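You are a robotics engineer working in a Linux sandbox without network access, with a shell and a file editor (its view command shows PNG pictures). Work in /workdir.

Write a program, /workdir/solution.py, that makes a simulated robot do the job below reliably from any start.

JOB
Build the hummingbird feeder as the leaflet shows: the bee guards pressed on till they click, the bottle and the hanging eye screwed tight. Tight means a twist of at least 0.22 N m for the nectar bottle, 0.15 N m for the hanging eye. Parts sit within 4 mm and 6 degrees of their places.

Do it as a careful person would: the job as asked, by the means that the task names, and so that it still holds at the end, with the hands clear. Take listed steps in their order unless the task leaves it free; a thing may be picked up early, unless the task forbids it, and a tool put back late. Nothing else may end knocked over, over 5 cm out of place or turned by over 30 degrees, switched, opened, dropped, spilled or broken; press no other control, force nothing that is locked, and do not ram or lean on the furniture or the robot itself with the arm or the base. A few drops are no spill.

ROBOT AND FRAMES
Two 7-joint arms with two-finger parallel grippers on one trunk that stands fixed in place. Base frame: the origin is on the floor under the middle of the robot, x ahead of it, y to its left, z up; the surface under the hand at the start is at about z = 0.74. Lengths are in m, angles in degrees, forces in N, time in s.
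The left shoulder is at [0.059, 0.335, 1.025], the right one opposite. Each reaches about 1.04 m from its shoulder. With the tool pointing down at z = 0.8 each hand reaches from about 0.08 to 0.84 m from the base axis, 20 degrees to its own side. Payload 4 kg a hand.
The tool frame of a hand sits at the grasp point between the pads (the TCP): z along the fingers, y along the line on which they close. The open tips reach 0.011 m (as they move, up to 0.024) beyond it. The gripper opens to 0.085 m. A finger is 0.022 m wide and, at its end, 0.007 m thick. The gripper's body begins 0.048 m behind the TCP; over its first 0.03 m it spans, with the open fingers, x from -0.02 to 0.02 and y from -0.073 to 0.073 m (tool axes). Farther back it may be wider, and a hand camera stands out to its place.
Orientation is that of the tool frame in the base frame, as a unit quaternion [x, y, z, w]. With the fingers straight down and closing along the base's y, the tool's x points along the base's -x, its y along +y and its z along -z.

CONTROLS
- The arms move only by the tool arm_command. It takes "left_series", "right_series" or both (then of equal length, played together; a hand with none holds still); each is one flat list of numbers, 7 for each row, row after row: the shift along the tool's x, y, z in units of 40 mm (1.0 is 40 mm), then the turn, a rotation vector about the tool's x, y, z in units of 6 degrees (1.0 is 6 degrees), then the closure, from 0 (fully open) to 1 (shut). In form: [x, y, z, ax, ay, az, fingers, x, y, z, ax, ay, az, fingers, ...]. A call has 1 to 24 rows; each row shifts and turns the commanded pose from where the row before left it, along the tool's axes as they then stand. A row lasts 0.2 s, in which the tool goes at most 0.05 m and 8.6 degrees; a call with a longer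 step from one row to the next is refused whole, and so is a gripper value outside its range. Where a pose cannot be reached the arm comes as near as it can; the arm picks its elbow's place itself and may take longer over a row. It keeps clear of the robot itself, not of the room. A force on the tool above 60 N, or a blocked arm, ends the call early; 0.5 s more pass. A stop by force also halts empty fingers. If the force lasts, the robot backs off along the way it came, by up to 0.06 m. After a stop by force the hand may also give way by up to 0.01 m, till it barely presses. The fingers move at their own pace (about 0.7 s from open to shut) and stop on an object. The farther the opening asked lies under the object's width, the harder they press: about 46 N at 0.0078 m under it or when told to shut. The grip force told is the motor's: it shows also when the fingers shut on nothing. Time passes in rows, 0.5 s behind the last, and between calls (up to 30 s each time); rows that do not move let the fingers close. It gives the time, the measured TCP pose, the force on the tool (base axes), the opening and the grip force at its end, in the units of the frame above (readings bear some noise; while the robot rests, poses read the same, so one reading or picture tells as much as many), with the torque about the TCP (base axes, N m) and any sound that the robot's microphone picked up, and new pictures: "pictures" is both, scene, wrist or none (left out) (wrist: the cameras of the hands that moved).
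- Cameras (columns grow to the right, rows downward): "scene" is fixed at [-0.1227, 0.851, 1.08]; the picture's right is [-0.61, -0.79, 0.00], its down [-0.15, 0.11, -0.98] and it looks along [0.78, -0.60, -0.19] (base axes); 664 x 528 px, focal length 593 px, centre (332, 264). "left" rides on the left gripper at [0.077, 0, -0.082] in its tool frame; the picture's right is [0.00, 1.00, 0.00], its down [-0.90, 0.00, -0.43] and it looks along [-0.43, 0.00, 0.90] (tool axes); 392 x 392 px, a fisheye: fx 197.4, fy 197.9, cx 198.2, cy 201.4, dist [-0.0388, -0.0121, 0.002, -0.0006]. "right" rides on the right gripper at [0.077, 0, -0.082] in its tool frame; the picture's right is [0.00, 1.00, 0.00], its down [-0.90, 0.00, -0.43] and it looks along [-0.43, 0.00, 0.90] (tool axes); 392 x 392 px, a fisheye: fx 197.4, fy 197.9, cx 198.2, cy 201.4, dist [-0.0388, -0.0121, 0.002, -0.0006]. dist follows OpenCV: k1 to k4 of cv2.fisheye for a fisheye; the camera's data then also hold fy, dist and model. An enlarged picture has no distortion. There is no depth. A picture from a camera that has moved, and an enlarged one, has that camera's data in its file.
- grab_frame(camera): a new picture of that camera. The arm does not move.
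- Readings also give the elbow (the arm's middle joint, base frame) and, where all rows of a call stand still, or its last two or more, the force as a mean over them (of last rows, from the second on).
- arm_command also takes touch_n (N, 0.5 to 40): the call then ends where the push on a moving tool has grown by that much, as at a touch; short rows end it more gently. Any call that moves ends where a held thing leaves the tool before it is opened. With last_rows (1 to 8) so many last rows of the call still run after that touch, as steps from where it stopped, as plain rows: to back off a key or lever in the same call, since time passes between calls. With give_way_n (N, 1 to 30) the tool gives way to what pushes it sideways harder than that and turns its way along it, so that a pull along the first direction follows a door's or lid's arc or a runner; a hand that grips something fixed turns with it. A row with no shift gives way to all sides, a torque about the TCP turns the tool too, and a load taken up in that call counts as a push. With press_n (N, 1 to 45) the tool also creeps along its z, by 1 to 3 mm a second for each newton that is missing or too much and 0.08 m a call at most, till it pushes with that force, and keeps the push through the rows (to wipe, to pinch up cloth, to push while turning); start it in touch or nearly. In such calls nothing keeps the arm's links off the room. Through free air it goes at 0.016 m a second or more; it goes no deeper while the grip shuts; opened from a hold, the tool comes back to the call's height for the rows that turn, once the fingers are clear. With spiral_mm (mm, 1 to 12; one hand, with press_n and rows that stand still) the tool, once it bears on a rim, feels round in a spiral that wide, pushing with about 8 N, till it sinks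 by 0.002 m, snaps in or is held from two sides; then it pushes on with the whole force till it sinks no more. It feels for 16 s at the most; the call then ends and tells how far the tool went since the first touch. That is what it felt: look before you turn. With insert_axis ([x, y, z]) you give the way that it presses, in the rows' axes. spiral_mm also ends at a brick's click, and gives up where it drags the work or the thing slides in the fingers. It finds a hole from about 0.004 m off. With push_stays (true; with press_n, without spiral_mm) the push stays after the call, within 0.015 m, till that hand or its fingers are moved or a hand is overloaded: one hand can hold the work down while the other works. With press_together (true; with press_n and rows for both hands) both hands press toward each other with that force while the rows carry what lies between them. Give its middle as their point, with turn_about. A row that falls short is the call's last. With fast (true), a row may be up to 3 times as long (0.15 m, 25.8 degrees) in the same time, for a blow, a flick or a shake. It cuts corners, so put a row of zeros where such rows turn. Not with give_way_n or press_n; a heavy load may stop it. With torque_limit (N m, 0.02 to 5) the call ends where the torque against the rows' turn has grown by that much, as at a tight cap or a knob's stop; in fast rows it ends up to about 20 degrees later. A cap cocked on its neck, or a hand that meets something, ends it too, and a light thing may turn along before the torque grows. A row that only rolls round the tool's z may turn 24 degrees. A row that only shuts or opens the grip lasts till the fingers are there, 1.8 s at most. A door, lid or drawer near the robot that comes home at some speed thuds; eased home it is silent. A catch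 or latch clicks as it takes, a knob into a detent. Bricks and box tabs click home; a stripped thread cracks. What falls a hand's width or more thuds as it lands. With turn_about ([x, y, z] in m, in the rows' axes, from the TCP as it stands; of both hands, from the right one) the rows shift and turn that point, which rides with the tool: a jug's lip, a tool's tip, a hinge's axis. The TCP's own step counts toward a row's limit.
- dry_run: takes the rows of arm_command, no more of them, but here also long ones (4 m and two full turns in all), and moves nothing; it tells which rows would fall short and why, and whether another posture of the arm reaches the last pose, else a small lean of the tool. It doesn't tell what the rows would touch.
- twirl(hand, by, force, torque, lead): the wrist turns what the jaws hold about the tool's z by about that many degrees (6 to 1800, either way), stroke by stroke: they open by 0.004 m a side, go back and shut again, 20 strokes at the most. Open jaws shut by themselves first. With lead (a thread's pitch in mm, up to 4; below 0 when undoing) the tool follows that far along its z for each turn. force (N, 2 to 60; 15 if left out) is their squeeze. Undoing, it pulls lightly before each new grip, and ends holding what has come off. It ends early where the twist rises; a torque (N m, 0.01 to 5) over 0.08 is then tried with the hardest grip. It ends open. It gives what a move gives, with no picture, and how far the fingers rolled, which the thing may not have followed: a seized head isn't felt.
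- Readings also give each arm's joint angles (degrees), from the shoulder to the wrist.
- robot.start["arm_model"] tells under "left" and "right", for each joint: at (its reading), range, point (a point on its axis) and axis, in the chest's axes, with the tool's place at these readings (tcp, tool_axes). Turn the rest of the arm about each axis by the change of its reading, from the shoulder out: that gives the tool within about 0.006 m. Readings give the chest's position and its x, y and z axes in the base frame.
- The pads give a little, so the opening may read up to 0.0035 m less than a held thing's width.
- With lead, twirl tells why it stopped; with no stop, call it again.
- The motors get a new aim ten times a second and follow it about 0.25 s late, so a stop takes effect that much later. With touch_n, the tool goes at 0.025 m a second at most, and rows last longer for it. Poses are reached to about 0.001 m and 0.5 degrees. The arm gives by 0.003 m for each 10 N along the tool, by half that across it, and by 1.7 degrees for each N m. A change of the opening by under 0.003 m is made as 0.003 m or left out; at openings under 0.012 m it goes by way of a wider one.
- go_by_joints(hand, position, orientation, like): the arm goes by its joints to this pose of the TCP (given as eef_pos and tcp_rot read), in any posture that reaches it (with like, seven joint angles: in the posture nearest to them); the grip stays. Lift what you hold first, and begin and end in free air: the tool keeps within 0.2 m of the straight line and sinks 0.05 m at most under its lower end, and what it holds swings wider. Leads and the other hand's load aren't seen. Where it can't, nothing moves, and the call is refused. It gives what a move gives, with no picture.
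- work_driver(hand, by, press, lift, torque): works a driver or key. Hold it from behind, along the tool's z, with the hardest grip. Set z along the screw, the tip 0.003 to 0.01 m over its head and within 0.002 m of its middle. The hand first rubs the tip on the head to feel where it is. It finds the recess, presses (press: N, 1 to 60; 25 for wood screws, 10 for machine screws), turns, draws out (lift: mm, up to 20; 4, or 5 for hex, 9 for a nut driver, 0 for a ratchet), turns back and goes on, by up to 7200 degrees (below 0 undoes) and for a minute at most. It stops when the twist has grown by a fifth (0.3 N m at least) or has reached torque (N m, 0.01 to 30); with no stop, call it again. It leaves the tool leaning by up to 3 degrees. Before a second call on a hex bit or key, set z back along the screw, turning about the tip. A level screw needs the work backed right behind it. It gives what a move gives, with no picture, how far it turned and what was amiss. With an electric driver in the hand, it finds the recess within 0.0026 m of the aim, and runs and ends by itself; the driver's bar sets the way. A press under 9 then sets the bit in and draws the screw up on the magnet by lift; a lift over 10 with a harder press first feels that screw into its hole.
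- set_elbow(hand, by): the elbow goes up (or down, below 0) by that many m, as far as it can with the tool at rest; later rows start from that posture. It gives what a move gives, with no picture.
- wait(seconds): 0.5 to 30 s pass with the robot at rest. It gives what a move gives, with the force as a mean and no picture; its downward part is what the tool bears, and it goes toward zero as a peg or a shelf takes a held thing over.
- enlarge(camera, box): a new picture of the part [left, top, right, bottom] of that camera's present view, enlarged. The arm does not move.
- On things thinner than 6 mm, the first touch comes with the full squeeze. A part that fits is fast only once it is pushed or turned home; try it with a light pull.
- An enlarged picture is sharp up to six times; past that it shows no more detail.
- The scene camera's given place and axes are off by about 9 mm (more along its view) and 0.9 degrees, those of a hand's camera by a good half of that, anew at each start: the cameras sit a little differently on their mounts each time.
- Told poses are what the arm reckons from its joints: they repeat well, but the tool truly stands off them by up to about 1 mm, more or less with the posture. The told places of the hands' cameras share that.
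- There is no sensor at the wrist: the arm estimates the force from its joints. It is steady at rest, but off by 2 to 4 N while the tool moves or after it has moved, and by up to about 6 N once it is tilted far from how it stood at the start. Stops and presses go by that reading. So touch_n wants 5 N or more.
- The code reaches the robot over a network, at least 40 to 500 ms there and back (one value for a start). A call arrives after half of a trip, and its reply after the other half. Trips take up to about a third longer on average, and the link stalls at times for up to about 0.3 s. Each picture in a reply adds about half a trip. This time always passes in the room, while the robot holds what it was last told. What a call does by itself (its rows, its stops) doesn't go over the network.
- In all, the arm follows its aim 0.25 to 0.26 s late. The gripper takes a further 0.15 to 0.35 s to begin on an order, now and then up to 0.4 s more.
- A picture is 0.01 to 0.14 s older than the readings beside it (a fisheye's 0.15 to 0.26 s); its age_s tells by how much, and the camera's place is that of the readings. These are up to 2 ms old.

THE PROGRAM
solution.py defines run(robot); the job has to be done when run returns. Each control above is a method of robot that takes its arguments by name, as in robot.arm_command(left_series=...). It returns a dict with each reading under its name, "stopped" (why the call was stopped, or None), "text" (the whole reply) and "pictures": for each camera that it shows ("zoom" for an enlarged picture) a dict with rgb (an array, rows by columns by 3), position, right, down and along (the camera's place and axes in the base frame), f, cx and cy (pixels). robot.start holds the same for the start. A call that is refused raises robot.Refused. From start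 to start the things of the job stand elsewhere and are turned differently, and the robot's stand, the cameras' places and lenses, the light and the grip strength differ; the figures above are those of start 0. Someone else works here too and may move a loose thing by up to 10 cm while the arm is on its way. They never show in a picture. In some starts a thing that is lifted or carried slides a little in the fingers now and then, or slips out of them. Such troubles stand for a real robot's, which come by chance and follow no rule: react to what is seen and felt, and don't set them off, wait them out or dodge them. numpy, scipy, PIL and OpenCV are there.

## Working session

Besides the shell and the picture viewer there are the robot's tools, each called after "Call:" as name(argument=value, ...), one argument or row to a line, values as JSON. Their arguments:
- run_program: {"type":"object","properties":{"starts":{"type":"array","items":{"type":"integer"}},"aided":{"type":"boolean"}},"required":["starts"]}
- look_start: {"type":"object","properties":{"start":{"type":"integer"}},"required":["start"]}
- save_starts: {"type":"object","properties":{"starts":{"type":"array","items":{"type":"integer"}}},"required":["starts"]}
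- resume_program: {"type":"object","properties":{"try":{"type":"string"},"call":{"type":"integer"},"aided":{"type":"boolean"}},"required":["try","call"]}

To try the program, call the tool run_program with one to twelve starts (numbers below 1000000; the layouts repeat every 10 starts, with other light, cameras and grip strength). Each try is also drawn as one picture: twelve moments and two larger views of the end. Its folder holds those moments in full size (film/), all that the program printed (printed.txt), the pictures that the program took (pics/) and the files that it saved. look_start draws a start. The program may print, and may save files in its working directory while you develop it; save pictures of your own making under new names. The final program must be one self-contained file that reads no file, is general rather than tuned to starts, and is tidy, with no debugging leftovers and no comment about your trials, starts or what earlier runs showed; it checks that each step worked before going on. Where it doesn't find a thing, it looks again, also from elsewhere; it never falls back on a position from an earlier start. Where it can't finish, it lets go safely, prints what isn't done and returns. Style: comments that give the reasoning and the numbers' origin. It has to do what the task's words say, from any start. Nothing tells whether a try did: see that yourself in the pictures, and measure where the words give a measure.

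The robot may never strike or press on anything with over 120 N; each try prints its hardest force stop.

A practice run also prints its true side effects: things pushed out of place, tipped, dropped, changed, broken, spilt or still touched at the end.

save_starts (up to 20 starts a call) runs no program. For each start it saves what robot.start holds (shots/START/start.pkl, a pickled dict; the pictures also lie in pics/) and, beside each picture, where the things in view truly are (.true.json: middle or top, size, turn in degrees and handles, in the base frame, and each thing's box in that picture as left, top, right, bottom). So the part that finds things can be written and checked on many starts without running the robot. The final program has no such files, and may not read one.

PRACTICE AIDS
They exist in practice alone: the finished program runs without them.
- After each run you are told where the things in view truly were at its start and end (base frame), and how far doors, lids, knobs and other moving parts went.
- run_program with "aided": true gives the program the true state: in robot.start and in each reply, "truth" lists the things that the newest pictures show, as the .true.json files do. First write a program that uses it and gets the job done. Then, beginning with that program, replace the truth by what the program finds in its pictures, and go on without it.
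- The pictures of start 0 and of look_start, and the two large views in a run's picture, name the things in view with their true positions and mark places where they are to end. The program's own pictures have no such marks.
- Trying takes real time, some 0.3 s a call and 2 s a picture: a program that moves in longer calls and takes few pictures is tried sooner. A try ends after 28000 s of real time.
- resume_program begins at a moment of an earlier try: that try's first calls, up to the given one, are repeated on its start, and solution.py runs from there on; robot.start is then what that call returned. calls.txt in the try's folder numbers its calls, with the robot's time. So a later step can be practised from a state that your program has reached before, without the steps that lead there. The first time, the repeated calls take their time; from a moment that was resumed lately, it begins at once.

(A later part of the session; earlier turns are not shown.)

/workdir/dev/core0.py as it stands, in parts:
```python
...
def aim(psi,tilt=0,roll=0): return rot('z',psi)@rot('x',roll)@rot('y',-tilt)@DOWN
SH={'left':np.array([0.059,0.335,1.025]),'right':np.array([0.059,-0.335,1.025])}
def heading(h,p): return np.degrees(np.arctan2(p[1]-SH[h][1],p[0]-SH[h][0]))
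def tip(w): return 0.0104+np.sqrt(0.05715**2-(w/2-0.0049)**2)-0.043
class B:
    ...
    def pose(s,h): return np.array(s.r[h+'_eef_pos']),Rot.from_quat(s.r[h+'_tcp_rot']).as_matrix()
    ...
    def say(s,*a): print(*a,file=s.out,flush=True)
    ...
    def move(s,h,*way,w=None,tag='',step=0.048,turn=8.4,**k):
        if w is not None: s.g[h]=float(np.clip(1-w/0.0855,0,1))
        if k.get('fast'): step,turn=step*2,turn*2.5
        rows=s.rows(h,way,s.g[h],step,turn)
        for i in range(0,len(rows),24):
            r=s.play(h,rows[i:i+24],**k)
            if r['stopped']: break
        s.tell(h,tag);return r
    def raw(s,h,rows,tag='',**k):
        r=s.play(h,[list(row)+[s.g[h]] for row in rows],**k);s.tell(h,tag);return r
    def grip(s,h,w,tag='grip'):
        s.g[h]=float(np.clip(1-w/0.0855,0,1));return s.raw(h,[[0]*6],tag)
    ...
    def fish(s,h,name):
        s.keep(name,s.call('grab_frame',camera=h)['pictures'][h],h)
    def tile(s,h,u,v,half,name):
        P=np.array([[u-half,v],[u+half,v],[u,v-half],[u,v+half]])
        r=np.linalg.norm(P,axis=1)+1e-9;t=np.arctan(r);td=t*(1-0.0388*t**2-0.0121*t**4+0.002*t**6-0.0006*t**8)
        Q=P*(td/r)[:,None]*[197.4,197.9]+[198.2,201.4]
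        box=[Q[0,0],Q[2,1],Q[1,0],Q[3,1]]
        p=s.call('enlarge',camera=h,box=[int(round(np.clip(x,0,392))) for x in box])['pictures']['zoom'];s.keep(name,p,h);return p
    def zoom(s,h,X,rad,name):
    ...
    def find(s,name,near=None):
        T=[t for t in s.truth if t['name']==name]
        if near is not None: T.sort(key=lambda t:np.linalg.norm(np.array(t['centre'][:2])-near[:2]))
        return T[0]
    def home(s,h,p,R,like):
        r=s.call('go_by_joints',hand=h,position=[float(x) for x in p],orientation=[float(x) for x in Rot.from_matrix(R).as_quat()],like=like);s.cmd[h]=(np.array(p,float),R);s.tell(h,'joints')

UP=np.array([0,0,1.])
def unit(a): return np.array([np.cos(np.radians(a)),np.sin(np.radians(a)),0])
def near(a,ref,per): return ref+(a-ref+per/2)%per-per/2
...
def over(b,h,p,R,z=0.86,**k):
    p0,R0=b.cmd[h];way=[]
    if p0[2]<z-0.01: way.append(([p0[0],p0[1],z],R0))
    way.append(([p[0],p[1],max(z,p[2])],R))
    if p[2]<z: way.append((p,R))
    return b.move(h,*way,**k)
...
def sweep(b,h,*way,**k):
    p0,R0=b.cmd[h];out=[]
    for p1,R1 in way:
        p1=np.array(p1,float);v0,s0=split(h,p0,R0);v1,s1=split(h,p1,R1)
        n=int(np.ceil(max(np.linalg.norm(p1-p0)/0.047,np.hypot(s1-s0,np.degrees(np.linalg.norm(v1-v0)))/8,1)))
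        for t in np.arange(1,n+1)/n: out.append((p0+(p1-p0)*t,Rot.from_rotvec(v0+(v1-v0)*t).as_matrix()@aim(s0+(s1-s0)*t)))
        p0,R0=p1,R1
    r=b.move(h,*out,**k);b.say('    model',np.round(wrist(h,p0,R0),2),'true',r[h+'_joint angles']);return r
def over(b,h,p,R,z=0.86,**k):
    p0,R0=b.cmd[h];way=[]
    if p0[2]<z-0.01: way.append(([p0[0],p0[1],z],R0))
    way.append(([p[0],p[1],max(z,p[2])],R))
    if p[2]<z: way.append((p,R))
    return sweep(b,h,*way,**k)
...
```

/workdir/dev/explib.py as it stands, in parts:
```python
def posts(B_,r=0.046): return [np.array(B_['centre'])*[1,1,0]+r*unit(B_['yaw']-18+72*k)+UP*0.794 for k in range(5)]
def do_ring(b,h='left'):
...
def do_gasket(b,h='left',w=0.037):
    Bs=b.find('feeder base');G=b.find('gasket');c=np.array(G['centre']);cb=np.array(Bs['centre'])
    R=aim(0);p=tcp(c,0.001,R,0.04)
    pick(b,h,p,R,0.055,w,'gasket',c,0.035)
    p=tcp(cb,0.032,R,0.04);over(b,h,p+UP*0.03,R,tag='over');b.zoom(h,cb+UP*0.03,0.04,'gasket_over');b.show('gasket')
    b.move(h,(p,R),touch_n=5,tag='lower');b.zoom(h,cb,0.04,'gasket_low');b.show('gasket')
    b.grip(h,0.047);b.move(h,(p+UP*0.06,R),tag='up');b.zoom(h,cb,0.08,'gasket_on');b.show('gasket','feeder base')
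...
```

View /tmp/l.png

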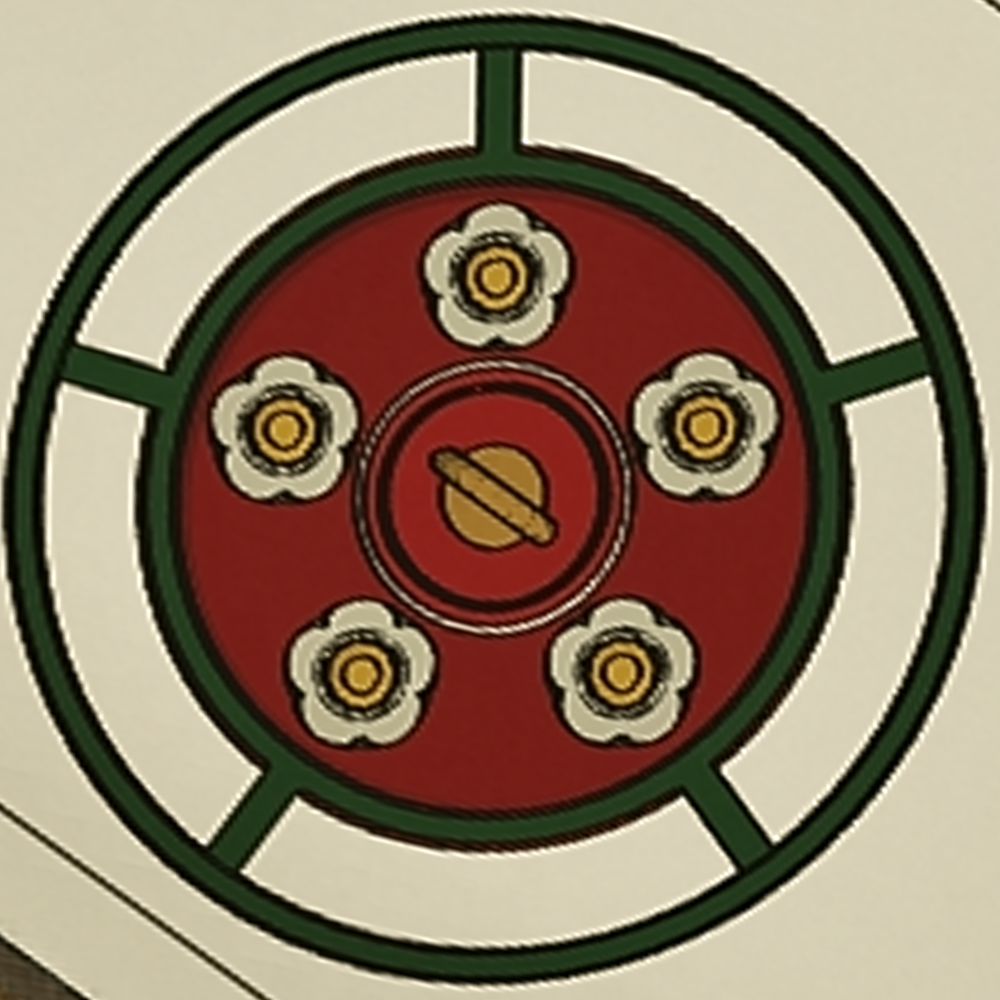

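```bash
cd /workdir && cat > dev/exp7.py <<'EOF'
class Abort(Exception): pass
def chk(b,h,r):
    if 'out of reach' in r['text'] or (r['stopped'] and 'asked' not in r['stopped']): b.say('ABORT');raise Abort()
def dist(h,c): return np.hypot(c[0]-SH[h][0],c[1]-SH[h][1])
def tcp2(xy,z,R,w):
    # pad end edge passes over xy; lowest corner at height z
    t=np.arcsin(abs(R[2,0]));u=-np.sign(R[2,0])*min(0.007,0.012*t)
    return np.array([xy[0],xy[1],z+(0.011-abs(u))*np.sin(t)])-R[:,0]*u-R[:,2]*tip(w)
def look(b,h,X,psi,tilt,d,rad,name,off=(0,0),z=None):
    R=aim(psi,tilt);A=R@np.array([[0,1,0],[-0.9026,0,-0.4305],[-0.4305,0,0.9026]]).T
    p=np.array(X)-A@[off[0],off[1],d]-R@[0.077,0,-0.082]
    r=over(b,h,p,R,z=z or 0.83,tag=name);chk(b,h,r)
    b.zoom(h,X,rad,name)
def nearest(b,name,xy,skip=()):
    T=[t for t in b.all if t['name']==name and not any(t is s for s in skip)]
    return min(T,key=lambda t:np.hypot(t['centre'][0]-xy[0],t['centre'][1]-xy[1]))
def calib(b,h,xy):
    F=nearest(b,'feeder flower',xy);X=np.array(F['centre']);hd=heading(h,X)
    for psi,t,d,off in [(0,25,0.2,(0.08,-0.03)),(-85,0,0.2,(0,0)),(0,0,0.19,(-0.07,0)),(85,0,0.2,(0,0)),(0,35,0.19,(0,0))]:
        try: look(b,h,X,hd+psi,t,d,0.035,'cal',off)
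        except Abort: pass
def hovers(b,h):
    for name,rad,d in [('hanging eye',0.045,0.2),('ant moat',0.05,0.2),('nectar bottle',0.11,0.24),('gasket',0.045,0.2),('bee guard',0.04,0.2)]:
        T=nearest(b,name,SH[h]+[0.5,0,0]);c=np.array(T['centre'])
        if min(SH,key=lambda k:dist(k,c))!=h: continue
        look(b,h,c,heading(h,c),25,d,rad,'top '+name,z=0.87);b.zoom(h,c,0.13,'wide '+name)
def put(b,h,T,P,tilt,w0,w1,wr,zt,zfoot,psi,psi2,name):
    c=np.array(T['centre']);R=aim(psi,tilt);p=tcp2(c,0.74+zt,R,wr)
    r=over(b,h,p+UP*0.035,R,w=w0,tag='hover '+name);chk(b,h,r);b.zoom(h,c,0.04,name+'_hover')
    c=np.array(b.find(T['name'],c)['centre']);p=tcp2(c,0.74+zt,R,wr)
    b.move(h,(p,R),step=0.02,tag='down');b.grip(h,w1);b.zoom(h,c,0.03,name+'_grip')
    if b.r[h+'_opening']<wr-0.005: raise Abort()
    R2=aim(psi2,tilt);q=tcp2(P,zfoot+zt,R2,wr);back=-unit(psi2)*0.022
    r=over(b,h,q+back+UP*0.003,R2,z=0.84,tag='before');chk(b,h,r);b.zoom(h,np.array(P)+back/2,0.04,name+'_before')
    b.say('  true',b.find(T['name'],P+back),b.find('feeder base'))
    q=q-(b.pose(h)[0]-b.cmd[h][0])*[1,1,0]
    b.move(h,(q,R2),tag='over');b.zoom(h,P,0.03,name+'_over')
    return q,R2
def run(robot):
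    b=B(robot);seen={}
    try:
        for h,ys in (('right',(-0.2,)),('left',(0.42,0.14))):
            b.home(h,[0.5,ys[0],1.04],aim(0,25),[0,10,0,90,0,55,0])
            for y in ys:
                if y!=ys[0]: b.move(h,([0.5,y,1.04],aim(0,25)))
                b.fish(h,'sv_fish')
                for t in b.truth: seen[(t['name'],round(t['centre'][0],2),round(t['centre'][1],2))]=t
                for u in (-0.33,0.33):
                    for v in (-0.1,-0.75): b.tile(h,u,v,0.38,'sv_tile')
            b.all=list(seen.values())
            calib(b,h,SH[h]+[0.5,-0.1 if h=='left' else 0.1,0]);hovers(b,h)
            if h=='right': sweep(b,h,(b.cmd[h][0]+UP*0.05,b.cmd[h][1]),([0.35,-0.5,1.0],aim(-20,0)))
        h='left';Bs=nearest(b,'feeder base',[0,0]);cb=np.array(Bs['centre']);Rg=nearest(b,'perch ring',[0,0]);c=np.array(Rg['centre'])
        look(b,h,cb,heading(h,cb),25,0.22,0.1,'top base',z=0.87);look(b,h,c,heading(h,c),25,0.24,0.13,'top ring',z=0.87)
        do_ring(b);do_gasket(b,psi=0)
        b.fish(h,'all');Bs=b.find('feeder base');ks=np.argsort([dist(h,P) for P in posts(Bs)]);used=[]
        for k,tilt in zip(ks,(0,30,20)):
            b.fish(h,'all');P=posts(b.find('feeder base'))[k];F=nearest(b,'feeder flower',SH[h],used);used.append(F);c=F['centre']
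            tilt=max(tilt,np.clip((dist(h,c)-0.68)*250,0,40),np.clip((dist(h,P)-0.68)*250,0,40))
            q,R=put(b,h,F,P,tilt,0.045,0.028,0.03,0.004,0.797,near(F['yaw'],heading(h,c),36),heading(h,P),'flower')
            b.move(h,(q-UP*0.023,R),touch_n=5,tag='lower')
            if b.pose(h)[0][2]>q[2]-0.012:
                b.raw(h,[[0]*6],'spiral',press_n=8,spiral_mm=3,insert_axis=[float(x) for x in R.T@-UP])
            b.grip(h,0.038);b.move(h,(q+UP*0.012,R),tag='up');b.zoom(h,P-UP*0.01,0.035,'flower_on');b.say(b.find('feeder flower',P))
        for i,(k,tilt) in enumerate(zip(ks,(0,30,15))):
            b.fish(h,'all');P=posts(b.find('feeder base'))[k];G=nearest(b,'bee guard',SH[h],used);used.append(G);c=G['centre']
            tilt=max(tilt,np.clip((dist(h,c)-0.68)*250,0,40),np.clip((dist(h,P)-0.68)*250,0,40))
            q,R=put(b,h,G,P,tilt,0.03,0,0.016,0.003,0.797,heading(h,c),heading(h,P),'guard');down=[float(x) for x in R.T@-UP]
            b.move(h,(q-UP*0.016,R),touch_n=5,step=0.004,tag='lower');b.say('  sank',round(q[2]-b.pose(h)[0][2],4))
            if i==0:
                for j in range(9):
                    r=b.raw(h,[list(np.array(down)*0.1)+[0,0,0]],'push')
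                    if r[h+'_wrist_force'][2]>48 or r['stopped'] or 'snap' in r['text']: break
            else: b.raw(h,[[0]*6],'spiral',press_n=45 if i==1 else 8,spiral_mm=3,insert_axis=down)
            b.say('  sank',round(q[2]-b.pose(h)[0][2],4))
            b.move(h,(b.pose(h)[0],R),tag='relax');b.grip(h,0.025);b.move(h,(q+UP*0.018,R),tag='up');b.zoom(h,P,0.035,'guard_on');b.say(b.find('bee guard',P),b.find('feeder base'))
            if i!=1:
                P=np.array(b.find('bee guard',P)['centre']);R=aim(heading(h,P),tilt);q=tcp2(P,0.803,R,0.0)
                b.move(h,(q+UP*0.005,R),(q,R),w=0,tag='above');b.move(h,(q-UP*0.04,R),touch_n=40,step=0.005,tag='top press')
                b.move(h,(q+UP*0.025,R),w=0.025,tag='up');b.zoom(h,P,0.035,'guard_on2');b.say(b.find('bee guard',P),b.find('feeder base'))
        cb=np.array(b.find('feeder base')['centre']);look(b,h,cb,heading(h,cb),25,0.24,0.12,'top feeder',z=0.87)
    except Abort: pass
EOF
cat dev/core0.py dev/explib.py dev/explib2.py dev/explib3.py dev/exp7.py > solution.py && python3 -c "import solution"
```

```text
(no output)
```

Call:
run_program(
  starts=[40,41,42,43,44,45,46,47,48,49],
  aided=true,
)

```text
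start 40: the program ran to its end; ended at 41 s after 18 calls; force stops 0; side effects: none; picture: runs/011_start40/film.png
truly, at the start (base frame, m): feeder base middle [0.72, 0.257, 0.767], turned 91.0 degrees; perch ring middle [0.74, 0.492, 0.747], turned -136.0 degrees; gasket middle [0.534, 0.274, 0.743], turned 100.0 degrees; feeder flower middle [0.585, 0.01, 0.747], turned 26.0 degrees; feeder flower middle [0.715, -0.046, 0.747], turned 58.0 degrees; feeder flower middle [0.66, -0.252, 0.747], turned 138.0 degrees; feeder flower middle [0.551, -0.096, 0.747], turned 89.0 degrees; feeder flower middle [0.691, -0.178, 0.747], turned -15.0 degrees; ant moat middle [0.706, 0.077, 0.75], turned -106.0 degrees; bee guard middle [0.521, -0.144, 0.747], turned -50.0 degrees; bee guard middle [0.511, 0.224, 0.747], turned 60.0 degrees; bee guard middle [0.817, -0.052, 0.747], turned 140.0 degrees; bee guard middle [0.763, -0.11, 0.747], turned 180.0 degrees; bee guard middle [0.497, 0.055, 0.747], turned -147.0 degrees; nectar bottle middle [0.58, 0.196, 0.769], turned -86.0 degrees; hanging eye middle [0.636, -0.055, 0.748], turned -54.0 degrees
truly, at the end (base frame, m): feeder base middle [0.72, 0.257, 0.767], turned 91.0 degrees; perch ring middle [0.74, 0.492, 0.747], turned -136.0 degrees; gasket middle [0.534, 0.274, 0.743], turned 100.0 degrees; feeder flower middle [0.585, 0.01, 0.747], turned 26.0 degrees; feeder flower middle [0.715, -0.046, 0.747], turned 58.0 degrees; feeder flower middle [0.66, -0.252, 0.747], turned 138.0 degrees; feeder flower middle [0.551, -0.096, 0.747], turned 89.0 degrees; feeder flower middle [0.691, -0.178, 0.747], turned -15.0 degrees; ant moat middle [0.706, 0.077, 0.75], turned -106.0 degrees; bee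 guard middle [0.521, -0.144, 0.747], turned -50.0 degrees; bee guard middle [0.511, 0.224, 0.747], turned 60.0 degrees; bee guard middle [0.817, -0.052, 0.747], turned 140.0 degrees; bee guard middle [0.763, -0.11, 0.747], turned 180.0 degrees; bee guard middle [0.497, 0.055, 0.747], turned -147.0 degrees; nectar bottle middle [0.58, 0.196, 0.769], turned -86.0 degrees; hanging eye middle [0.636, -0.055, 0.748], turned -54.0 degrees

start 41: the program ran to its end; ended at 276 s after 200 calls; force stops 0; side effects: none; picture: runs/011_start41/film.png
truly, at the start (base frame, m): feeder base middle [0.626, 0.237, 0.767], turned -2.0 degrees; perch ring middle [0.687, 0.497, 0.747], turned 41.0 degrees; gasket middle [0.59, 0.118, 0.743], turned -75.0 degrees; feeder flower middle [0.703, 0.107, 0.747], turned -171.0 degrees; feeder flower middle [0.547, -0.004, 0.747], turned -20.0 degrees; feeder flower middle [0.615, -0.274, 0.747], turned 170.0 degrees; feeder flower middle [0.709, -0.27, 0.747], turned -161.0 degrees; feeder flower middle [0.563, -0.123, 0.747], turned 166.0 degrees; ant moat middle [0.703, -0.202, 0.75], turned -178.0 degrees; bee guard middle [0.641, -0.226, 0.747], turned -74.0 degrees; bee guard middle [0.723, -0.077, 0.747], turned 175.0 degrees; bee guard middle [0.813, 0.177, 0.747], turned -59.0 degrees; bee guard middle [0.716, -0.139, 0.747], turned 88.0 degrees; bee guard middle [0.761, -0.083, 0.747], turned -113.0 degrees; nectar bottle middle [0.843, 0.014, 0.769], turned -118.0 degrees; hanging eye middle [0.611, 0.003, 0.748], turned 84.0 degrees
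truly, at the end (base frame, m): feeder base middle [0.64, 0.245, 0.767], turned 8.0 degrees; perch ring middle [0.64, 0.244, 0.755], turned 79.0 degrees; gasket middle [0.64, 0.245, 0.773], turned -65.0 degrees; feeder flower middle [0.647, 0.199, 0.777], turned -149.0 degrees; feeder flower middle [0.599, 0.225, 0.777], turned -1.0 degrees; feeder flower middle [0.615, -0.274, 0.747], turned 170.0 degrees; feeder flower middle [0.709, -0.27, 0.747], turned -161.0 degrees; feeder flower middle [0.608, 0.278, 0.777], turned -140.0 degrees; ant moat middle [0.703, -0.202, 0.75], turned -178.0 degrees; bee guard middle [0.573, 0.194, 0.748], turned -54.0 degrees; bee guard middle [0.607, 0.278, 0.793], turned -155.0 degrees; bee guard middle [0.598, 0.225, 0.792], turned -43.0 degrees; bee guard middle [0.716, -0.139, 0.747], turned 88.0 degrees; bee guard middle [0.761, -0.083, 0.747], turned -113.0 degrees; nectar bottle middle [0.843, 0.014, 0.769], turned -118.0 degrees; hanging eye middle [0.611, 0.003, 0.748], turned 84.0 degrees

start 42: the program ran to its end; ended at 98 s after 53 calls; force stops 0; side effects: none; picture: runs/011_start42/film.png
truly, at the start (base frame, m): feeder base middle [0.749, 0.257, 0.767], turned 78.0 degrees; perch ring middle [0.663, 0.594, 0.747], turned -72.0 degrees; gasket middle [0.531, 0.283, 0.743], turned 111.0 degrees; feeder flower middle [0.618, -0.018, 0.747], turned -31.0 degrees; feeder flower middle [0.668, 0.135, 0.747], turned -19.0 degrees; feeder flower middle [0.54, -0.031, 0.747], turned -40.0 degrees; feeder flower middle [0.892, 0.005, 0.747], turned -42.0 degrees; feeder flower middle [0.672, -0.077, 0.747], turned 163.0 degrees; ant moat middle [0.73, -0.224, 0.75], turned -21.0 degrees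; bee guard middle [0.503, 0.147, 0.747], turned 48.0 degrees; bee guard middle [0.541, 0.144, 0.747], turned -100.0 degrees; bee guard middle [0.726, -0.067, 0.747], turned -117.0 degrees; bee guard middle [0.792, 0.054, 0.747], turned 92.0 degrees; bee guard middle [0.583, -0.212, 0.747], turned -7.0 degrees; nectar bottle middle [0.607, 0.267, 0.769], turned -86.0 degrees; hanging eye middle [0.637, -0.259, 0.748], turned 25.0 degrees
truly, at the end (base frame, m): feeder base middle [0.749, 0.257, 0.767], turned 78.0 degrees; perch ring middle [0.663, 0.594, 0.747], turned -72.0 degrees; gasket middle [0.531, 0.283, 0.743], turned 111.0 degrees; feeder flower middle [0.618, -0.018, 0.747], turned -31.0 degrees; feeder flower middle [0.668, 0.135, 0.747], turned -19.0 degrees; feeder flower middle [0.54, -0.031, 0.747], turned -40.0 degrees; feeder flower middle [0.892, 0.005, 0.747], turned -42.0 degrees; feeder flower middle [0.616, -0.064, 0.747], turned 164.0 degrees; ant moat middle [0.73, -0.224, 0.75], turned -21.0 degrees; bee guard middle [0.503, 0.147, 0.747], turned 48.0 degrees; bee guard middle [0.541, 0.144, 0.747], turned -100.0 degrees; bee guard middle [0.726, -0.067, 0.747], turned -117.0 degrees; bee guard middle [0.792, 0.054, 0.747], turned 92.0 degrees; bee guard middle [0.583, -0.212, 0.747], turned -7.0 degrees; nectar bottle middle [0.607, 0.267, 0.769], turned -86.0 degrees; hanging eye middle [0.637, -0.259, 0.748], turned 25.0 degrees

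start 43: the program ran to its end; ended at 123 s after 61 calls; force stops 0; side effects: none; picture: runs/011_start43/film.png
truly, at the start (base frame, m): feeder base middle [0.748, 0.214, 0.767], turned 87.0 degrees; perch ring middle [0.608, 0.479, 0.747], turned 81.0 degrees; gasket middle [0.595, 0.206, 0.743], turned 160.0 degrees; feeder flower middle [0.562, 0.268, 0.747], turned -116.0 degrees; feeder flower middle [0.739, -0.105, 0.747], turned 84.0 degrees; feeder flower middle [0.635, 0.1, 0.747], turned 102.0 degrees; feeder flower middle [0.518, -0.289, 0.747], turned -133.0 degrees; feeder flower middle [0.795, -0.204, 0.747], turned -172.0 degrees; ant moat middle [0.562, 0.09, 0.75], turned -48.0 degrees; bee guard middle [0.476, 0.326, 0.747], turned -58.0 degrees; bee guard middle [0.529, -0.105, 0.747], turned 63.0 degrees; bee guard middle [0.729, -0.156, 0.747], turned 90.0 degrees; bee guard middle [0.604, -0.186, 0.747], turned 173.0 degrees; bee guard middle [0.6, -0.254, 0.747], turned 95.0 degrees; nectar bottle middle [0.769, 0.032, 0.769], turned 71.0 degrees; hanging eye middle [0.672, -0.126, 0.748], turned 82.0 degrees
truly, at the end (base frame, m): feeder base middle [0.748, 0.214, 0.767], turned 87.0 degrees; perch ring middle [0.608, 0.479, 0.747], turned 81.0 degrees; gasket middle [0.595, 0.206, 0.743], turned 160.0 degrees; feeder flower middle [0.562, 0.268, 0.747], turned -116.0 degrees; feeder flower middle [0.739, -0.105, 0.747], turned 84.0 degrees; feeder flower middle [0.635, 0.1, 0.747], turned 102.0 degrees; feeder flower middle [0.518, -0.289, 0.747], turned -133.0 degrees; feeder flower middle [0.795, -0.204, 0.747], turned -172.0 degrees; ant moat middle [0.562, 0.09, 0.75], turned -48.0 degrees; bee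 guard middle [0.476, 0.326, 0.747], turned -58.0 degrees; bee guard middle [0.529, -0.105, 0.747], turned 63.0 degrees; bee guard middle [0.729, -0.156, 0.747], turned 90.0 degrees; bee guard middle [0.604, -0.186, 0.747], turned 173.0 degrees; bee guard middle [0.6, -0.254, 0.747], turned 95.0 degrees; nectar bottle middle [0.769, 0.032, 0.769], turned 71.0 degrees; hanging eye middle [0.672, -0.126, 0.748], turned 82.0 degrees

start 44: the program ran to its end; ended at 293 s after 199 calls; force stops 0; side effects: none; picture: runs/011_start44/film.png
truly, at the start (base frame, m): feeder base middle [0.756, 0.242, 0.767], turned 43.0 degrees; perch ring middle [0.704, 0.548, 0.747], turned -25.0 degrees; gasket middle [0.503, 0.443, 0.743], turned 20.0 degrees; feeder flower middle [0.518, -0.117, 0.747], turned -110.0 degrees; feeder flower middle [0.535, 0.248, 0.747], turned -134.0 degrees; feeder flower middle [0.746, 0.083, 0.747], turned -112.0 degrees; feeder flower middle [0.609, 0.059, 0.747], turned 142.0 degrees; feeder flower middle [0.689, 0.009, 0.747], turned 64.0 degrees; ant moat middle [0.652, -0.075, 0.75], turned -63.0 degrees; bee guard middle [0.596, 0.227, 0.747], turned 136.0 degrees; bee guard middle [0.688, 0.078, 0.747], turned 162.0 degrees; bee guard middle [0.719, -0.069, 0.747], turned 5.0 degrees; bee guard middle [0.865, -0.049, 0.747], turned -87.0 degrees; bee guard middle [0.787, -0.055, 0.747], turned 29.0 degrees; nectar bottle middle [0.484, 0.154, 0.769], turned 6.0 degrees; hanging eye middle [0.545, 0.025, 0.748], turned 69.0 degrees
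truly, at the end (base frame, m): feeder base middle [0.767, 0.246, 0.767], turned 41.0 degrees; perch ring middle [0.768, 0.247, 0.755], turned -31.0 degrees; gasket middle [0.767, 0.246, 0.773], turned 15.0 degrees; feeder flower middle [0.764, 0.292, 0.777], turned -67.0 degrees; feeder flower middle [0.723, 0.256, 0.777], turned -118.0 degrees; feeder flower middle [0.746, 0.083, 0.747], turned -112.0 degrees; feeder flower middle [0.743, 0.206, 0.777], turned 165.0 degrees; feeder flower middle [0.689, 0.009, 0.747], turned 64.0 degrees; ant moat middle [0.652, -0.075, 0.75], turned -63.0 degrees; bee guard middle [0.722, 0.256, 0.792], turned 137.0 degrees; bee guard middle [0.743, 0.206, 0.793], turned 171.0 degrees; bee guard middle [0.744, 0.279, 0.778], turned -68.0 degrees; bee guard middle [0.865, -0.049, 0.747], turned -87.0 degrees; bee guard middle [0.787, -0.055, 0.747], turned 29.0 degrees; nectar bottle middle [0.484, 0.154, 0.769], turned 6.0 degrees; hanging eye middle [0.545, 0.025, 0.748], turned 69.0 degrees

start 45: the program ran to its end; ended at 82 s after 53 calls; force stops 0; side effects: none; picture: runs/011_start45/film.png
truly, at the start (base frame, m): feeder base middle [0.686, 0.282, 0.767], turned -66.0 degrees; perch ring middle [0.702, 0.534, 0.747], turned -28.0 degrees; gasket middle [0.533, 0.35, 0.743], turned -172.0 degrees; feeder flower middle [0.537, 0.187, 0.747], turned -174.0 degrees; feeder flower middle [0.505, 0.28, 0.747], turned 6.0 degrees; feeder flower middle [0.569, -0.253, 0.747], turned -72.0 degrees; feeder flower middle [0.684, -0.283, 0.747], turned -26.0 degrees; feeder flower middle [0.574, 0.073, 0.747], turned -89.0 degrees; ant moat middle [0.543, -0.153, 0.75], turned 108.0 degrees;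 bee guard middle [0.798, 0.122, 0.747], turned 131.0 degrees; bee guard middle [0.601, -0.093, 0.747], turned 39.0 degrees; bee guard middle [0.674, -0.015, 0.747], turned 41.0 degrees; bee guard middle [0.725, -0.126, 0.747], turned 147.0 degrees; bee guard middle [0.508, -0.299, 0.747], turned -51.0 degrees; nectar bottle middle [0.693, 0.093, 0.769], turned -33.0 degrees; hanging eye middle [0.831, -0.112, 0.748], turned 10.0 degrees
truly, at the end (base frame, m): feeder base middle [0.686, 0.282, 0.767], turned -66.0 degrees; perch ring middle [0.702, 0.534, 0.747], turned -28.0 degrees; gasket middle [0.533, 0.35, 0.743], turned -172.0 degrees; feeder flower middle [0.537, 0.187, 0.747], turned -174.0 degrees; feeder flower middle [0.505, 0.28, 0.747], turned 6.0 degrees; feeder flower middle [0.569, -0.253, 0.747], turned -72.0 degrees; feeder flower middle [0.684, -0.283, 0.747], turned -26.0 degrees; feeder flower middle [0.574, 0.073, 0.747], turned -89.0 degrees; ant moat middle [0.543, -0.153, 0.75], turned 108.0 degrees; bee guard middle [0.798, 0.122, 0.747], turned 131.0 degrees; bee guard middle [0.601, -0.093, 0.747], turned 39.0 degrees; bee guard middle [0.674, -0.015, 0.747], turned 41.0 degrees; bee guard middle [0.725, -0.126, 0.747], turned 147.0 degrees; bee guard middle [0.508, -0.299, 0.747], turned -51.0 degrees; nectar bottle middle [0.693, 0.093, 0.769], turned -33.0 degrees; hanging eye middle [0.831, -0.112, 0.748], turned 10.0 degrees

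start 46: the program ran to its end; ended at 303 s after 201 calls; force stops 0; side effects: none; picture: runs/011_start46/film.png
truly, at the start (base frame, m): feeder base middle [0.672, 0.134, 0.767], turned 6.0 degrees; perch ring middle [0.702, 0.499, 0.747], turned 91.0 degrees; gasket middle [0.546, 0.281, 0.743], turned 102.0 degrees; feeder flower middle [0.532, -0.21, 0.747], turned 173.0 degrees; feeder flower middle [0.627, -0.385, 0.747], turned -6.0 degrees; feeder flower middle [0.769, -0.172, 0.747], turned -109.0 degrees; feeder flower middle [0.553, -0.312, 0.747], turned 106.0 degrees; feeder flower middle [0.933, -0.194, 0.747], turned -164.0 degrees; ant moat middle [0.537, 0.053, 0.75], turned -64.0 degrees; bee guard middle [0.705, -0.228, 0.747], turned -26.0 degrees; bee guard middle [0.561, -0.136, 0.747], turned -78.0 degrees; bee guard middle [0.693, 0.021, 0.747], turned -164.0 degrees; bee guard middle [0.657, -0.014, 0.747], turned -151.0 degrees; bee guard middle [0.658, -0.233, 0.747], turned 136.0 degrees; nectar bottle middle [0.528, -0.04, 0.769], turned -174.0 degrees; hanging eye middle [0.751, -0.073, 0.748], turned 42.0 degrees
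truly, at the end (base frame, m): feeder base middle [0.681, 0.138, 0.767], turned 2.0 degrees; perch ring middle [0.681, 0.14, 0.755], turned 75.0 degrees; gasket middle [0.682, 0.138, 0.773], turned 96.0 degrees; feeder flower middle [0.653, 0.174, 0.777], turned -165.0 degrees; feeder flower middle [0.627, -0.385, 0.747], turned -6.0 degrees; feeder flower middle [0.707, 0.176, 0.777], turned -92.0 degrees; feeder flower middle [0.639, 0.122, 0.777], turned 116.0 degrees; feeder flower middle [0.933, -0.194, 0.747], turned -164.0 degrees; ant moat middle [0.537, 0.053, 0.75], turned -64.0 degrees; bee guard middle [0.705, -0.228, 0.747], turned -26.0 degrees; bee guard middle [0.609, 0.189, 0.748], turned 71.0 degrees; bee guard middle [0.707, 0.176, 0.792], turned -154.0 degrees; bee guard middle [0.638, 0.123, 0.793], turned -142.0 degrees; bee guard middle [0.658, -0.233, 0.747], turned 136.0 degrees; nectar bottle middle [0.528, -0.04, 0.769], turned -174.0 degrees; hanging eye middle [0.751, -0.073, 0.748], turned 42.0 degrees

start 47: the program ran to its end; ended at 323 s after 205 calls; force stops 0; side effects: none; picture: runs/011_start47/film.png
truly, at the start (base frame, m): feeder base middle [0.749, 0.142, 0.767], turned 24.0 degrees; perch ring middle [0.686, 0.417, 0.747], turned -15.0 degrees; gasket middle [0.57, 0.148, 0.743], turned -119.0 degrees; feeder flower middle [0.602, 0.064, 0.747], turned 132.0 degrees; feeder flower middle [0.53, 0.071, 0.747], turned 110.0 degrees; feeder flower middle [0.823, 0.0, 0.747], turned -113.0 degrees; feeder flower middle [0.65, -0.276, 0.747], turned -7.0 degrees; feeder flower middle [0.591, -0.18, 0.747], turned -65.0 degrees; ant moat middle [0.659, -0.1, 0.75], turned 74.0 degrees; bee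 guard middle [0.595, 0.245, 0.747], turned -83.0 degrees; bee guard middle [0.581, -0.033, 0.747], turned 135.0 degrees; bee guard middle [0.546, -0.077, 0.747], turned -171.0 degrees; bee guard middle [0.72, -0.078, 0.747], turned 132.0 degrees; bee guard middle [0.656, -0.201, 0.747], turned -143.0 degrees; nectar bottle middle [0.764, -0.29, 0.769], turned 107.0 degrees; hanging eye middle [0.718, -0.001, 0.748], turned 26.0 degrees
truly, at the end (base frame, m): feeder base middle [0.753, 0.14, 0.767], turned 23.0 degrees; perch ring middle [0.753, 0.14, 0.755], turned -49.0 degrees; gasket middle [0.753, 0.14, 0.786], turned -119.0 degrees; feeder flower middle [0.718, 0.111, 0.777], turned 132.0 degrees; feeder flower middle [0.713, 0.164, 0.777], turned 129.0 degrees; feeder flower middle [0.823, 0.0, 0.747], turned -113.0 degrees; feeder flower middle [0.65, -0.276, 0.747], turned -7.0 degrees; feeder flower middle [0.763, 0.185, 0.777], turned -64.0 degrees; ant moat middle [0.659, -0.1, 0.75], turned 74.0 degrees; bee guard middle [0.713, 0.164, 0.792], turned -89.0 degrees; bee guard middle [0.763, 0.185, 0.792], turned 158.0 degrees; bee guard middle [0.749, 0.085, 0.778], turned 30.0 degrees; bee guard middle [0.72, -0.078, 0.747], turned 132.0 degrees; bee guard middle [0.656, -0.201, 0.747], turned -143.0 degrees; nectar bottle middle [0.764, -0.29, 0.769], turned 107.0 degrees; hanging eye middle [0.718, -0.001, 0.748], turned 26.0 degrees

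start 48: the program ran to its end; ended at 37 s after 18 calls; force stops 0; side effects: none; picture: runs/011_start48/film.png
truly, at the start (base frame, m): feeder base middle [0.714, 0.18, 0.767], turned -113.0 degrees; perch ring middle [0.716, 0.415, 0.747], turned -4.0 degrees; gasket middle [0.554, 0.389, 0.743], turned 96.0 degrees; feeder flower middle [0.762, -0.166, 0.747], turned 100.0 degrees; feeder flower middle [0.568, 0.052, 0.747], turned 164.0 degrees; feeder flower middle [0.541, 0.12, 0.747], turned 1.0 degrees; feeder flower middle [0.875, -0.25, 0.747], turned -42.0 degrees; feeder flower middle [0.653, -0.414, 0.747], turned -107.0 degrees; ant moat middle [0.583, -0.166, 0.75], turned 41.0 degrees; bee guard middle [0.717, -0.246, 0.747], turned -147.0 degrees; bee guard middle [0.637, -0.262, 0.747], turned 65.0 degrees; bee guard middle [0.814, -0.325, 0.747], turned 173.0 degrees; bee guard middle [0.505, -0.211, 0.747], turned 68.0 degrees; bee guard middle [0.559, -0.297, 0.747], turned 92.0 degrees; nectar bottle middle [0.751, -0.004, 0.769], turned -42.0 degrees; hanging eye middle [0.689, -0.167, 0.748], turned -79.0 degrees
truly, at the end (base frame, m): feeder base middle [0.714, 0.18, 0.767], turned -113.0 degrees; perch ring middle [0.716, 0.415, 0.747], turned -4.0 degrees; gasket middle [0.554, 0.389, 0.743], turned 96.0 degrees; feeder flower middle [0.762, -0.166, 0.747], turned 100.0 degrees; feeder flower middle [0.568, 0.052, 0.747], turned 164.0 degrees; feeder flower middle [0.541, 0.12, 0.747], turned 1.0 degrees; feeder flower middle [0.875, -0.25, 0.747], turned -42.0 degrees; feeder flower middle [0.653, -0.414, 0.747], turned -107.0 degrees; ant moat middle [0.583, -0.166, 0.75], turned 41.0 degrees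; bee guard middle [0.717, -0.246, 0.747], turned -147.0 degrees; bee guard middle [0.637, -0.262, 0.747], turned 65.0 degrees; bee guard middle [0.814, -0.325, 0.747], turned 173.0 degrees; bee guard middle [0.505, -0.211, 0.747], turned 68.0 degrees; bee guard middle [0.559, -0.297, 0.747], turned 92.0 degrees; nectar bottle middle [0.751, -0.004, 0.769], turned -42.0 degrees; hanging eye middle [0.689, -0.167, 0.748], turned -79.0 degrees

start 49: the program ran to its end; ended at 39 s after 19 calls; force stops 0; side effects: none; picture: runs/011_start49/film.png
truly, at the start (base frame, m): feeder base middle [0.69, 0.2, 0.767], turned -90.0 degrees; perch ring middle [0.743, 0.448, 0.747], turned 51.0 degrees; gasket middle [0.53, 0.447, 0.743], turned -104.0 degrees; feeder flower middle [0.522, 0.115, 0.747], turned -104.0 degrees; feeder flower middle [0.57, -0.306, 0.747], turned 89.0 degrees; feeder flower middle [0.848, -0.001, 0.747], turned -114.0 degrees; feeder flower middle [0.693, -0.205, 0.747], turned -10.0 degrees; feeder flower middle [0.566, -0.074, 0.747], turned 84.0 degrees; ant moat middle [0.528, 0.202, 0.75], turned 23.0 degrees; bee guard middle [0.663, -0.094, 0.747], turned 50.0 degrees; bee guard middle [0.826, 0.151, 0.747], turned -96.0 degrees; bee guard middle [0.589, 0.047, 0.747], turned 92.0 degrees; bee guard middle [0.566, 0.087, 0.747], turned -174.0 degrees; bee guard middle [0.576, 0.002, 0.747], turned -103.0 degrees; nectar bottle middle [0.726, 0.041, 0.769], turned 20.0 degrees; hanging eye middle [0.506, -0.038, 0.748], turned 137.0 degrees
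truly, at the end (base frame, m): feeder base middle [0.69, 0.2, 0.767], turned -90.0 degrees; perch ring middle [0.743, 0.448, 0.747], turned 51.0 degrees; gasket middle [0.53, 0.447, 0.743], turned -104.0 degrees; feeder flower middle [0.522, 0.115, 0.747], turned -104.0 degrees; feeder flower middle [0.57, -0.306, 0.747], turned 89.0 degrees; feeder flower middle [0.848, -0.001, 0.747], turned -114.0 degrees; feeder flower middle [0.693, -0.205, 0.747], turned -10.0 degrees; feeder flower middle [0.566, -0.074, 0.747], turned 84.0 degrees; ant moat middle [0.528, 0.202, 0.75], turned 23.0 degrees; bee guard middle [0.663, -0.094, 0.747], turned 50.0 degrees; bee guard middle [0.826, 0.151, 0.747], turned -96.0 degrees; bee guard middle [0.589, 0.047, 0.747], turned 92.0 degrees; bee guard middle [0.566, 0.087, 0.747], turned -174.0 degrees; bee guard middle [0.576, 0.002, 0.747], turned -103.0 degrees; nectar bottle middle [0.726, 0.041, 0.769], turned 20.0 degrees; hanging eye middle [0.506, -0.038, 0.748], turned 137.0 degrees
```

```bash
cd /workdir; for s in 40 42 43 45 48 49; do echo == $s; tail -8 runs/011_start$s/log.txt | cut -c1-330; done
```

```text
== 40
[26.4] cal r p=[0.6595,-0.2424,0.8451] e=[-0.0,0.5,-0.4] [-0.1,-0.2,0.1] F=[-0.8,-0.8,-0.5] T=[0.02,-0.19,-0.07] w=0.0853 gf=0.0 q7=70.5  
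    model [  0.62   0.    64.07 -84.15] true [-3.7, 53.1, -26.1, 65.5, 22.8, 65.9, 70.5]
[39.3] cal r p=[0.6229,-0.2547,0.8348] e=[0.0,0.0,0.0] [0.0,0.0,0.0] F=[0.0,-0.5,0.2] T=[-0.14,0.04,-0.01] w=0.0853 gf=0.1 q7=-175.1  ['right hand out of reach, approached as far as the arm can: row 1 (row 1: joint 7 at its end (1 is at the shoulder); short by 0.001 m and 4.0 degrees)']
    model [   0.39 -180.     10.46  180.  ] true [42.8, 46.6, 55.8, 112.0, -88.7, 37.5, -175.1]
ABORT
[40.7] top hanging eye r p=[0.623,-0.254,0.8484] e=[0.0,0.0,0.0] [0.0,0.0,0.0] F=[-1.1,-0.8,0.5] T=[-0.01,-0.18,-0.14] w=0.0853 gf=0.1 q7=-175.7  ['right hand out of reach, approached as far as the arm can: row 1 (row 1: joint 7 at its end (1 is at the shoulder); short by 0.021 m and 1.0 degrees)']
    model [ 0.49  0.   17.7  -0.  ] true [48.1, 51.0, 67.2, 112.2, -90.6, 47.1, -175.7]
ABORT
== 42
[86.3] cal l p=[0.6715,0.1436,0.846] e=[-0.1,0.2,0.5] [-0.2,0.0,0.3] F=[1.2,-0.4,0.2] T=[0.16,0.09,0.01] w=0.0853 gf=0.0 q7=-82.0  
    model [  0.65   0.    69.83 -84.19] true [18.4, 55.0, 3.9, 55.5, -3.6, 69.6, -82.0]
[97.4] cal l p=[0.636,0.148,0.8336] e=[0.0,0.0,0.0] [0.0,0.0,0.0] F=[0.2,-0.5,-1.5] T=[0.27,0.06,0.1] w=0.0853 gf=0.2 q7=175.4  ['left hand out of reach, approached as far as the arm can: row 1 (row 1: joint 7 at its end (1 is at the shoulder); short by 0.001 m and 8.0 degrees)']
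    model [   0.42 -180.      6.21  180.  ] true [-20.8, 65.9, -74.5, 98.7, 91.3, 58.7, 175.4]
ABORT
[98.3] top nectar bottle l p=[0.6353,0.1482,0.8382] e=[0.0,0.0,0.0] [0.0,0.0,0.0] F=[0.0,-0.2,-1.4] T=[0.2,0.01,-0.05] w=0.0853 gf=0.1 q7=175.7  ['left hand out of reach, approached as far as the arm can: row 1 (row 1: joint 7 at its end (1 is at the shoulder); short by 0.032 m and 0.0 degrees)']
    model [ 0.42  0.   18.79  0.  ] true [-21.2, 66.5, -76.3, 98.6, 91.5, 60.4, 175.7]
ABORT
== 43
    model [ 0.41  0.    9.05 -0.  ] true [27.2, 31.2, 2.7, 115.1, -10.3, 8.9, 10.4]
[107.0] top nectar bottle l p=[0.7396,0.0454,0.9007] e=[1.0,0.4,-1.4] [0.3,0.1,0.0] F=[0.4,-0.2,0.2] T=[-0.21,0.1,-0.27] w=0.0853 gf=0.0 q7=7.0  
    model [ 0.63 -0.   42.76  0.  ] true [27.1, 48.8, 9.6, 64.0, -10.6, 43.1, 7.0]
[110.6] top gasket l p=[0.5635,0.2129,0.8353] e=[1.0,-0.9,-0.8] [-0.0,0.2,-0.1] F=[-1.2,0.1,1.2] T=[0.04,-0.03,-0.04] w=0.0853 gf=0.0 q7=14.1  
    model [ 0.4   0.    6.98 -0.  ] true [14.3, 31.6, 2.3, 116.4, -13.6, 7.4, 14.1]
[123.3] top bee guard l p=[0.4427,0.3258,0.8484] e=[0.0,0.0,0.0] [0.0,0.0,0.0] F=[-0.3,-2.8,1.3] T=[0.27,0.0,0.06] w=0.0853 gf=0.0 q7=175.4  ['left hand out of reach, approached as far as the arm can: row 1 (row 1: joint 7 at its end (1 is at the shoulder); short by 0.001 m and 7.0 degrees)']
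    model [   0.27 -180.      6.01  180.  ] true [55.1, 65.3, 103.5, 141.0, 90.6, -78.9, 175.4]
ABORT
== 45
    model [ 0.52  0.   49.95 -7.89] true [17.1, 40.3, -11.9, 90.4, 9.7, 50.3, -15.3]
[68.5] cal l p=[0.5403,0.1946,0.8454] e=[-0.1,-0.8,-0.1] [0.0,-0.0,0.3] F=[0.4,-1.4,-1.1] T=[0.29,0.11,0.02] w=0.0852 gf=0.0 q7=-75.8  
    model [  0.52   0.    50.23 -83.96] true [22.8, 38.0, 11.5, 92.5, -9.2, 50.5, -75.8]
[72.0] cal l p=[0.4916,0.2007,0.8232] e=[-0.1,-0.3,0.1] [0.1,0.0,-0.0] F=[0.1,-0.1,0.8] T=[0.03,0.22,-0.01] w=0.0852 gf=0.1 q7=-15.8  
    model [   0.28  180.     24.29 -180.  ] true [25.5, 31.0, 12.4, 138.8, 15.6, -25.1, -15.8]
[82.0] top nectar bottle l p=[0.4929,0.1976,0.8587] e=[0.0,0.0,0.0] [0.0,0.0,0.0] F=[1.2,0.6,1.0] T=[-0.05,0.26,-0.01] w=0.0852 gf=0.1 q7=-175.6  ['left hand out of reach, approached as far as the arm can: row 1 (row 1: joint 6, 7 at its end (1 is at the shoulder); short by 0.035 m and 2.0 degrees)']
    model [ 0.54 -0.   30.72  0.  ] true [-21.7, 100.1, -120.8, 135.4, -65.9, -117.3, -175.6]
ABORT
== 48
[24.3] cal r p=[0.655,-0.4049,0.8456] e=[0.0,0.2,0.1] [0.2,-0.0,0.1] F=[-1.2,0.5,0.5] T=[-0.04,-0.37,0.04] w=0.0852 gf=0.1 q7=72.9  
    model [  0.61   0.    62.93 -84.13] true [-17.5, 51.6, -21.7, 67.0, 18.6, 64.6, 72.9]
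[36.1] cal r p=[0.6162,-0.4073,0.8344] e=[0.0,0.0,0.0] [0.0,0.0,0.0] F=[-2.1,-0.6,0.7] T=[-0.03,-0.38,-0.01] w=0.0852 gf=0.1 q7=-174.8  ['right hand out of reach, approached as far as the arm can: row 1 (row 1: joint 7 at its end (1 is at the shoulder); short by 0.001 m and 5.0 degrees)']
    model [   0.38 -180.     11.39  180.  ] true [29.1, 48.0, 59.4, 112.5, -88.3, 40.5, -174.8]
ABORT
[37.0] top hanging eye r p=[0.6163,-0.407,0.8368] e=[0.0,0.0,0.0] [0.0,0.0,0.0] F=[-1.2,-1.1,-0.5] T=[0.09,-0.36,0.06] w=0.0852 gf=0.0 q7=-175.3  ['right hand out of reach, approached as far as the arm can: row 1 (row 1: joint 7 at its end (1 is at the shoulder); short by 0.033 m and 0.0 degrees)']
    model [ 0.5   0.   18.94 -0.  ] true [30.8, 49.7, 63.0, 112.3, -88.8, 43.7, -175.3]
ABORT
== 49
    model [ 0.54  0.   51.29 -7.72] true [-11.5, 41.7, -10.9, 87.5, 9.6, 51.6, 0.6]
[22.6] cal r p=[0.5698,-0.2966,0.8448] e=[-0.5,0.3,-0.7] [-0.2,-0.1,0.1] F=[2.1,0.0,0.7] T=[-0.09,0.33,0.01] w=0.0852 gf=0.1 q7=62.7  
    model [  0.53  -0.    51.53 -83.99] true [-15.3, 43.8, -32.5, 88.8, 27.2, 55.3, 62.7]
[26.2] cal r p=[0.5221,-0.3086,0.8232] e=[-0.6,0.1,0.1] [0.1,0.1,0.2] F=[-0.1,0.6,-0.9] T=[-0.19,-0.1,0.01] w=0.0852 gf=0.1 q7=-8.6  
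    model [   0.29  180.     22.7  -180.  ] true [5.9, 31.3, 5.5, 136.6, 9.4, -23.1, -8.6]
[38.8] top hanging eye r p=[0.4772,-0.0612,0.8697] e=[0.0,0.0,0.0] [0.0,0.0,0.0] F=[-0.7,-0.5,-0.2] T=[-0.06,-0.06,-0.07] w=0.0852 gf=0.0 q7=174.3  ['right hand out of reach, approached as far as the arm can: row 2 (row 2: joint 5, 7 at its end (1 is at the shoulder); short by 0.004 m and 8.0 degrees)']
    model [ 0.38  0.    6.32 -0.  ] true [34.3, 25.4, 1.9, 118.8, 176.5, -10.6, 174.3]
ABORT
```

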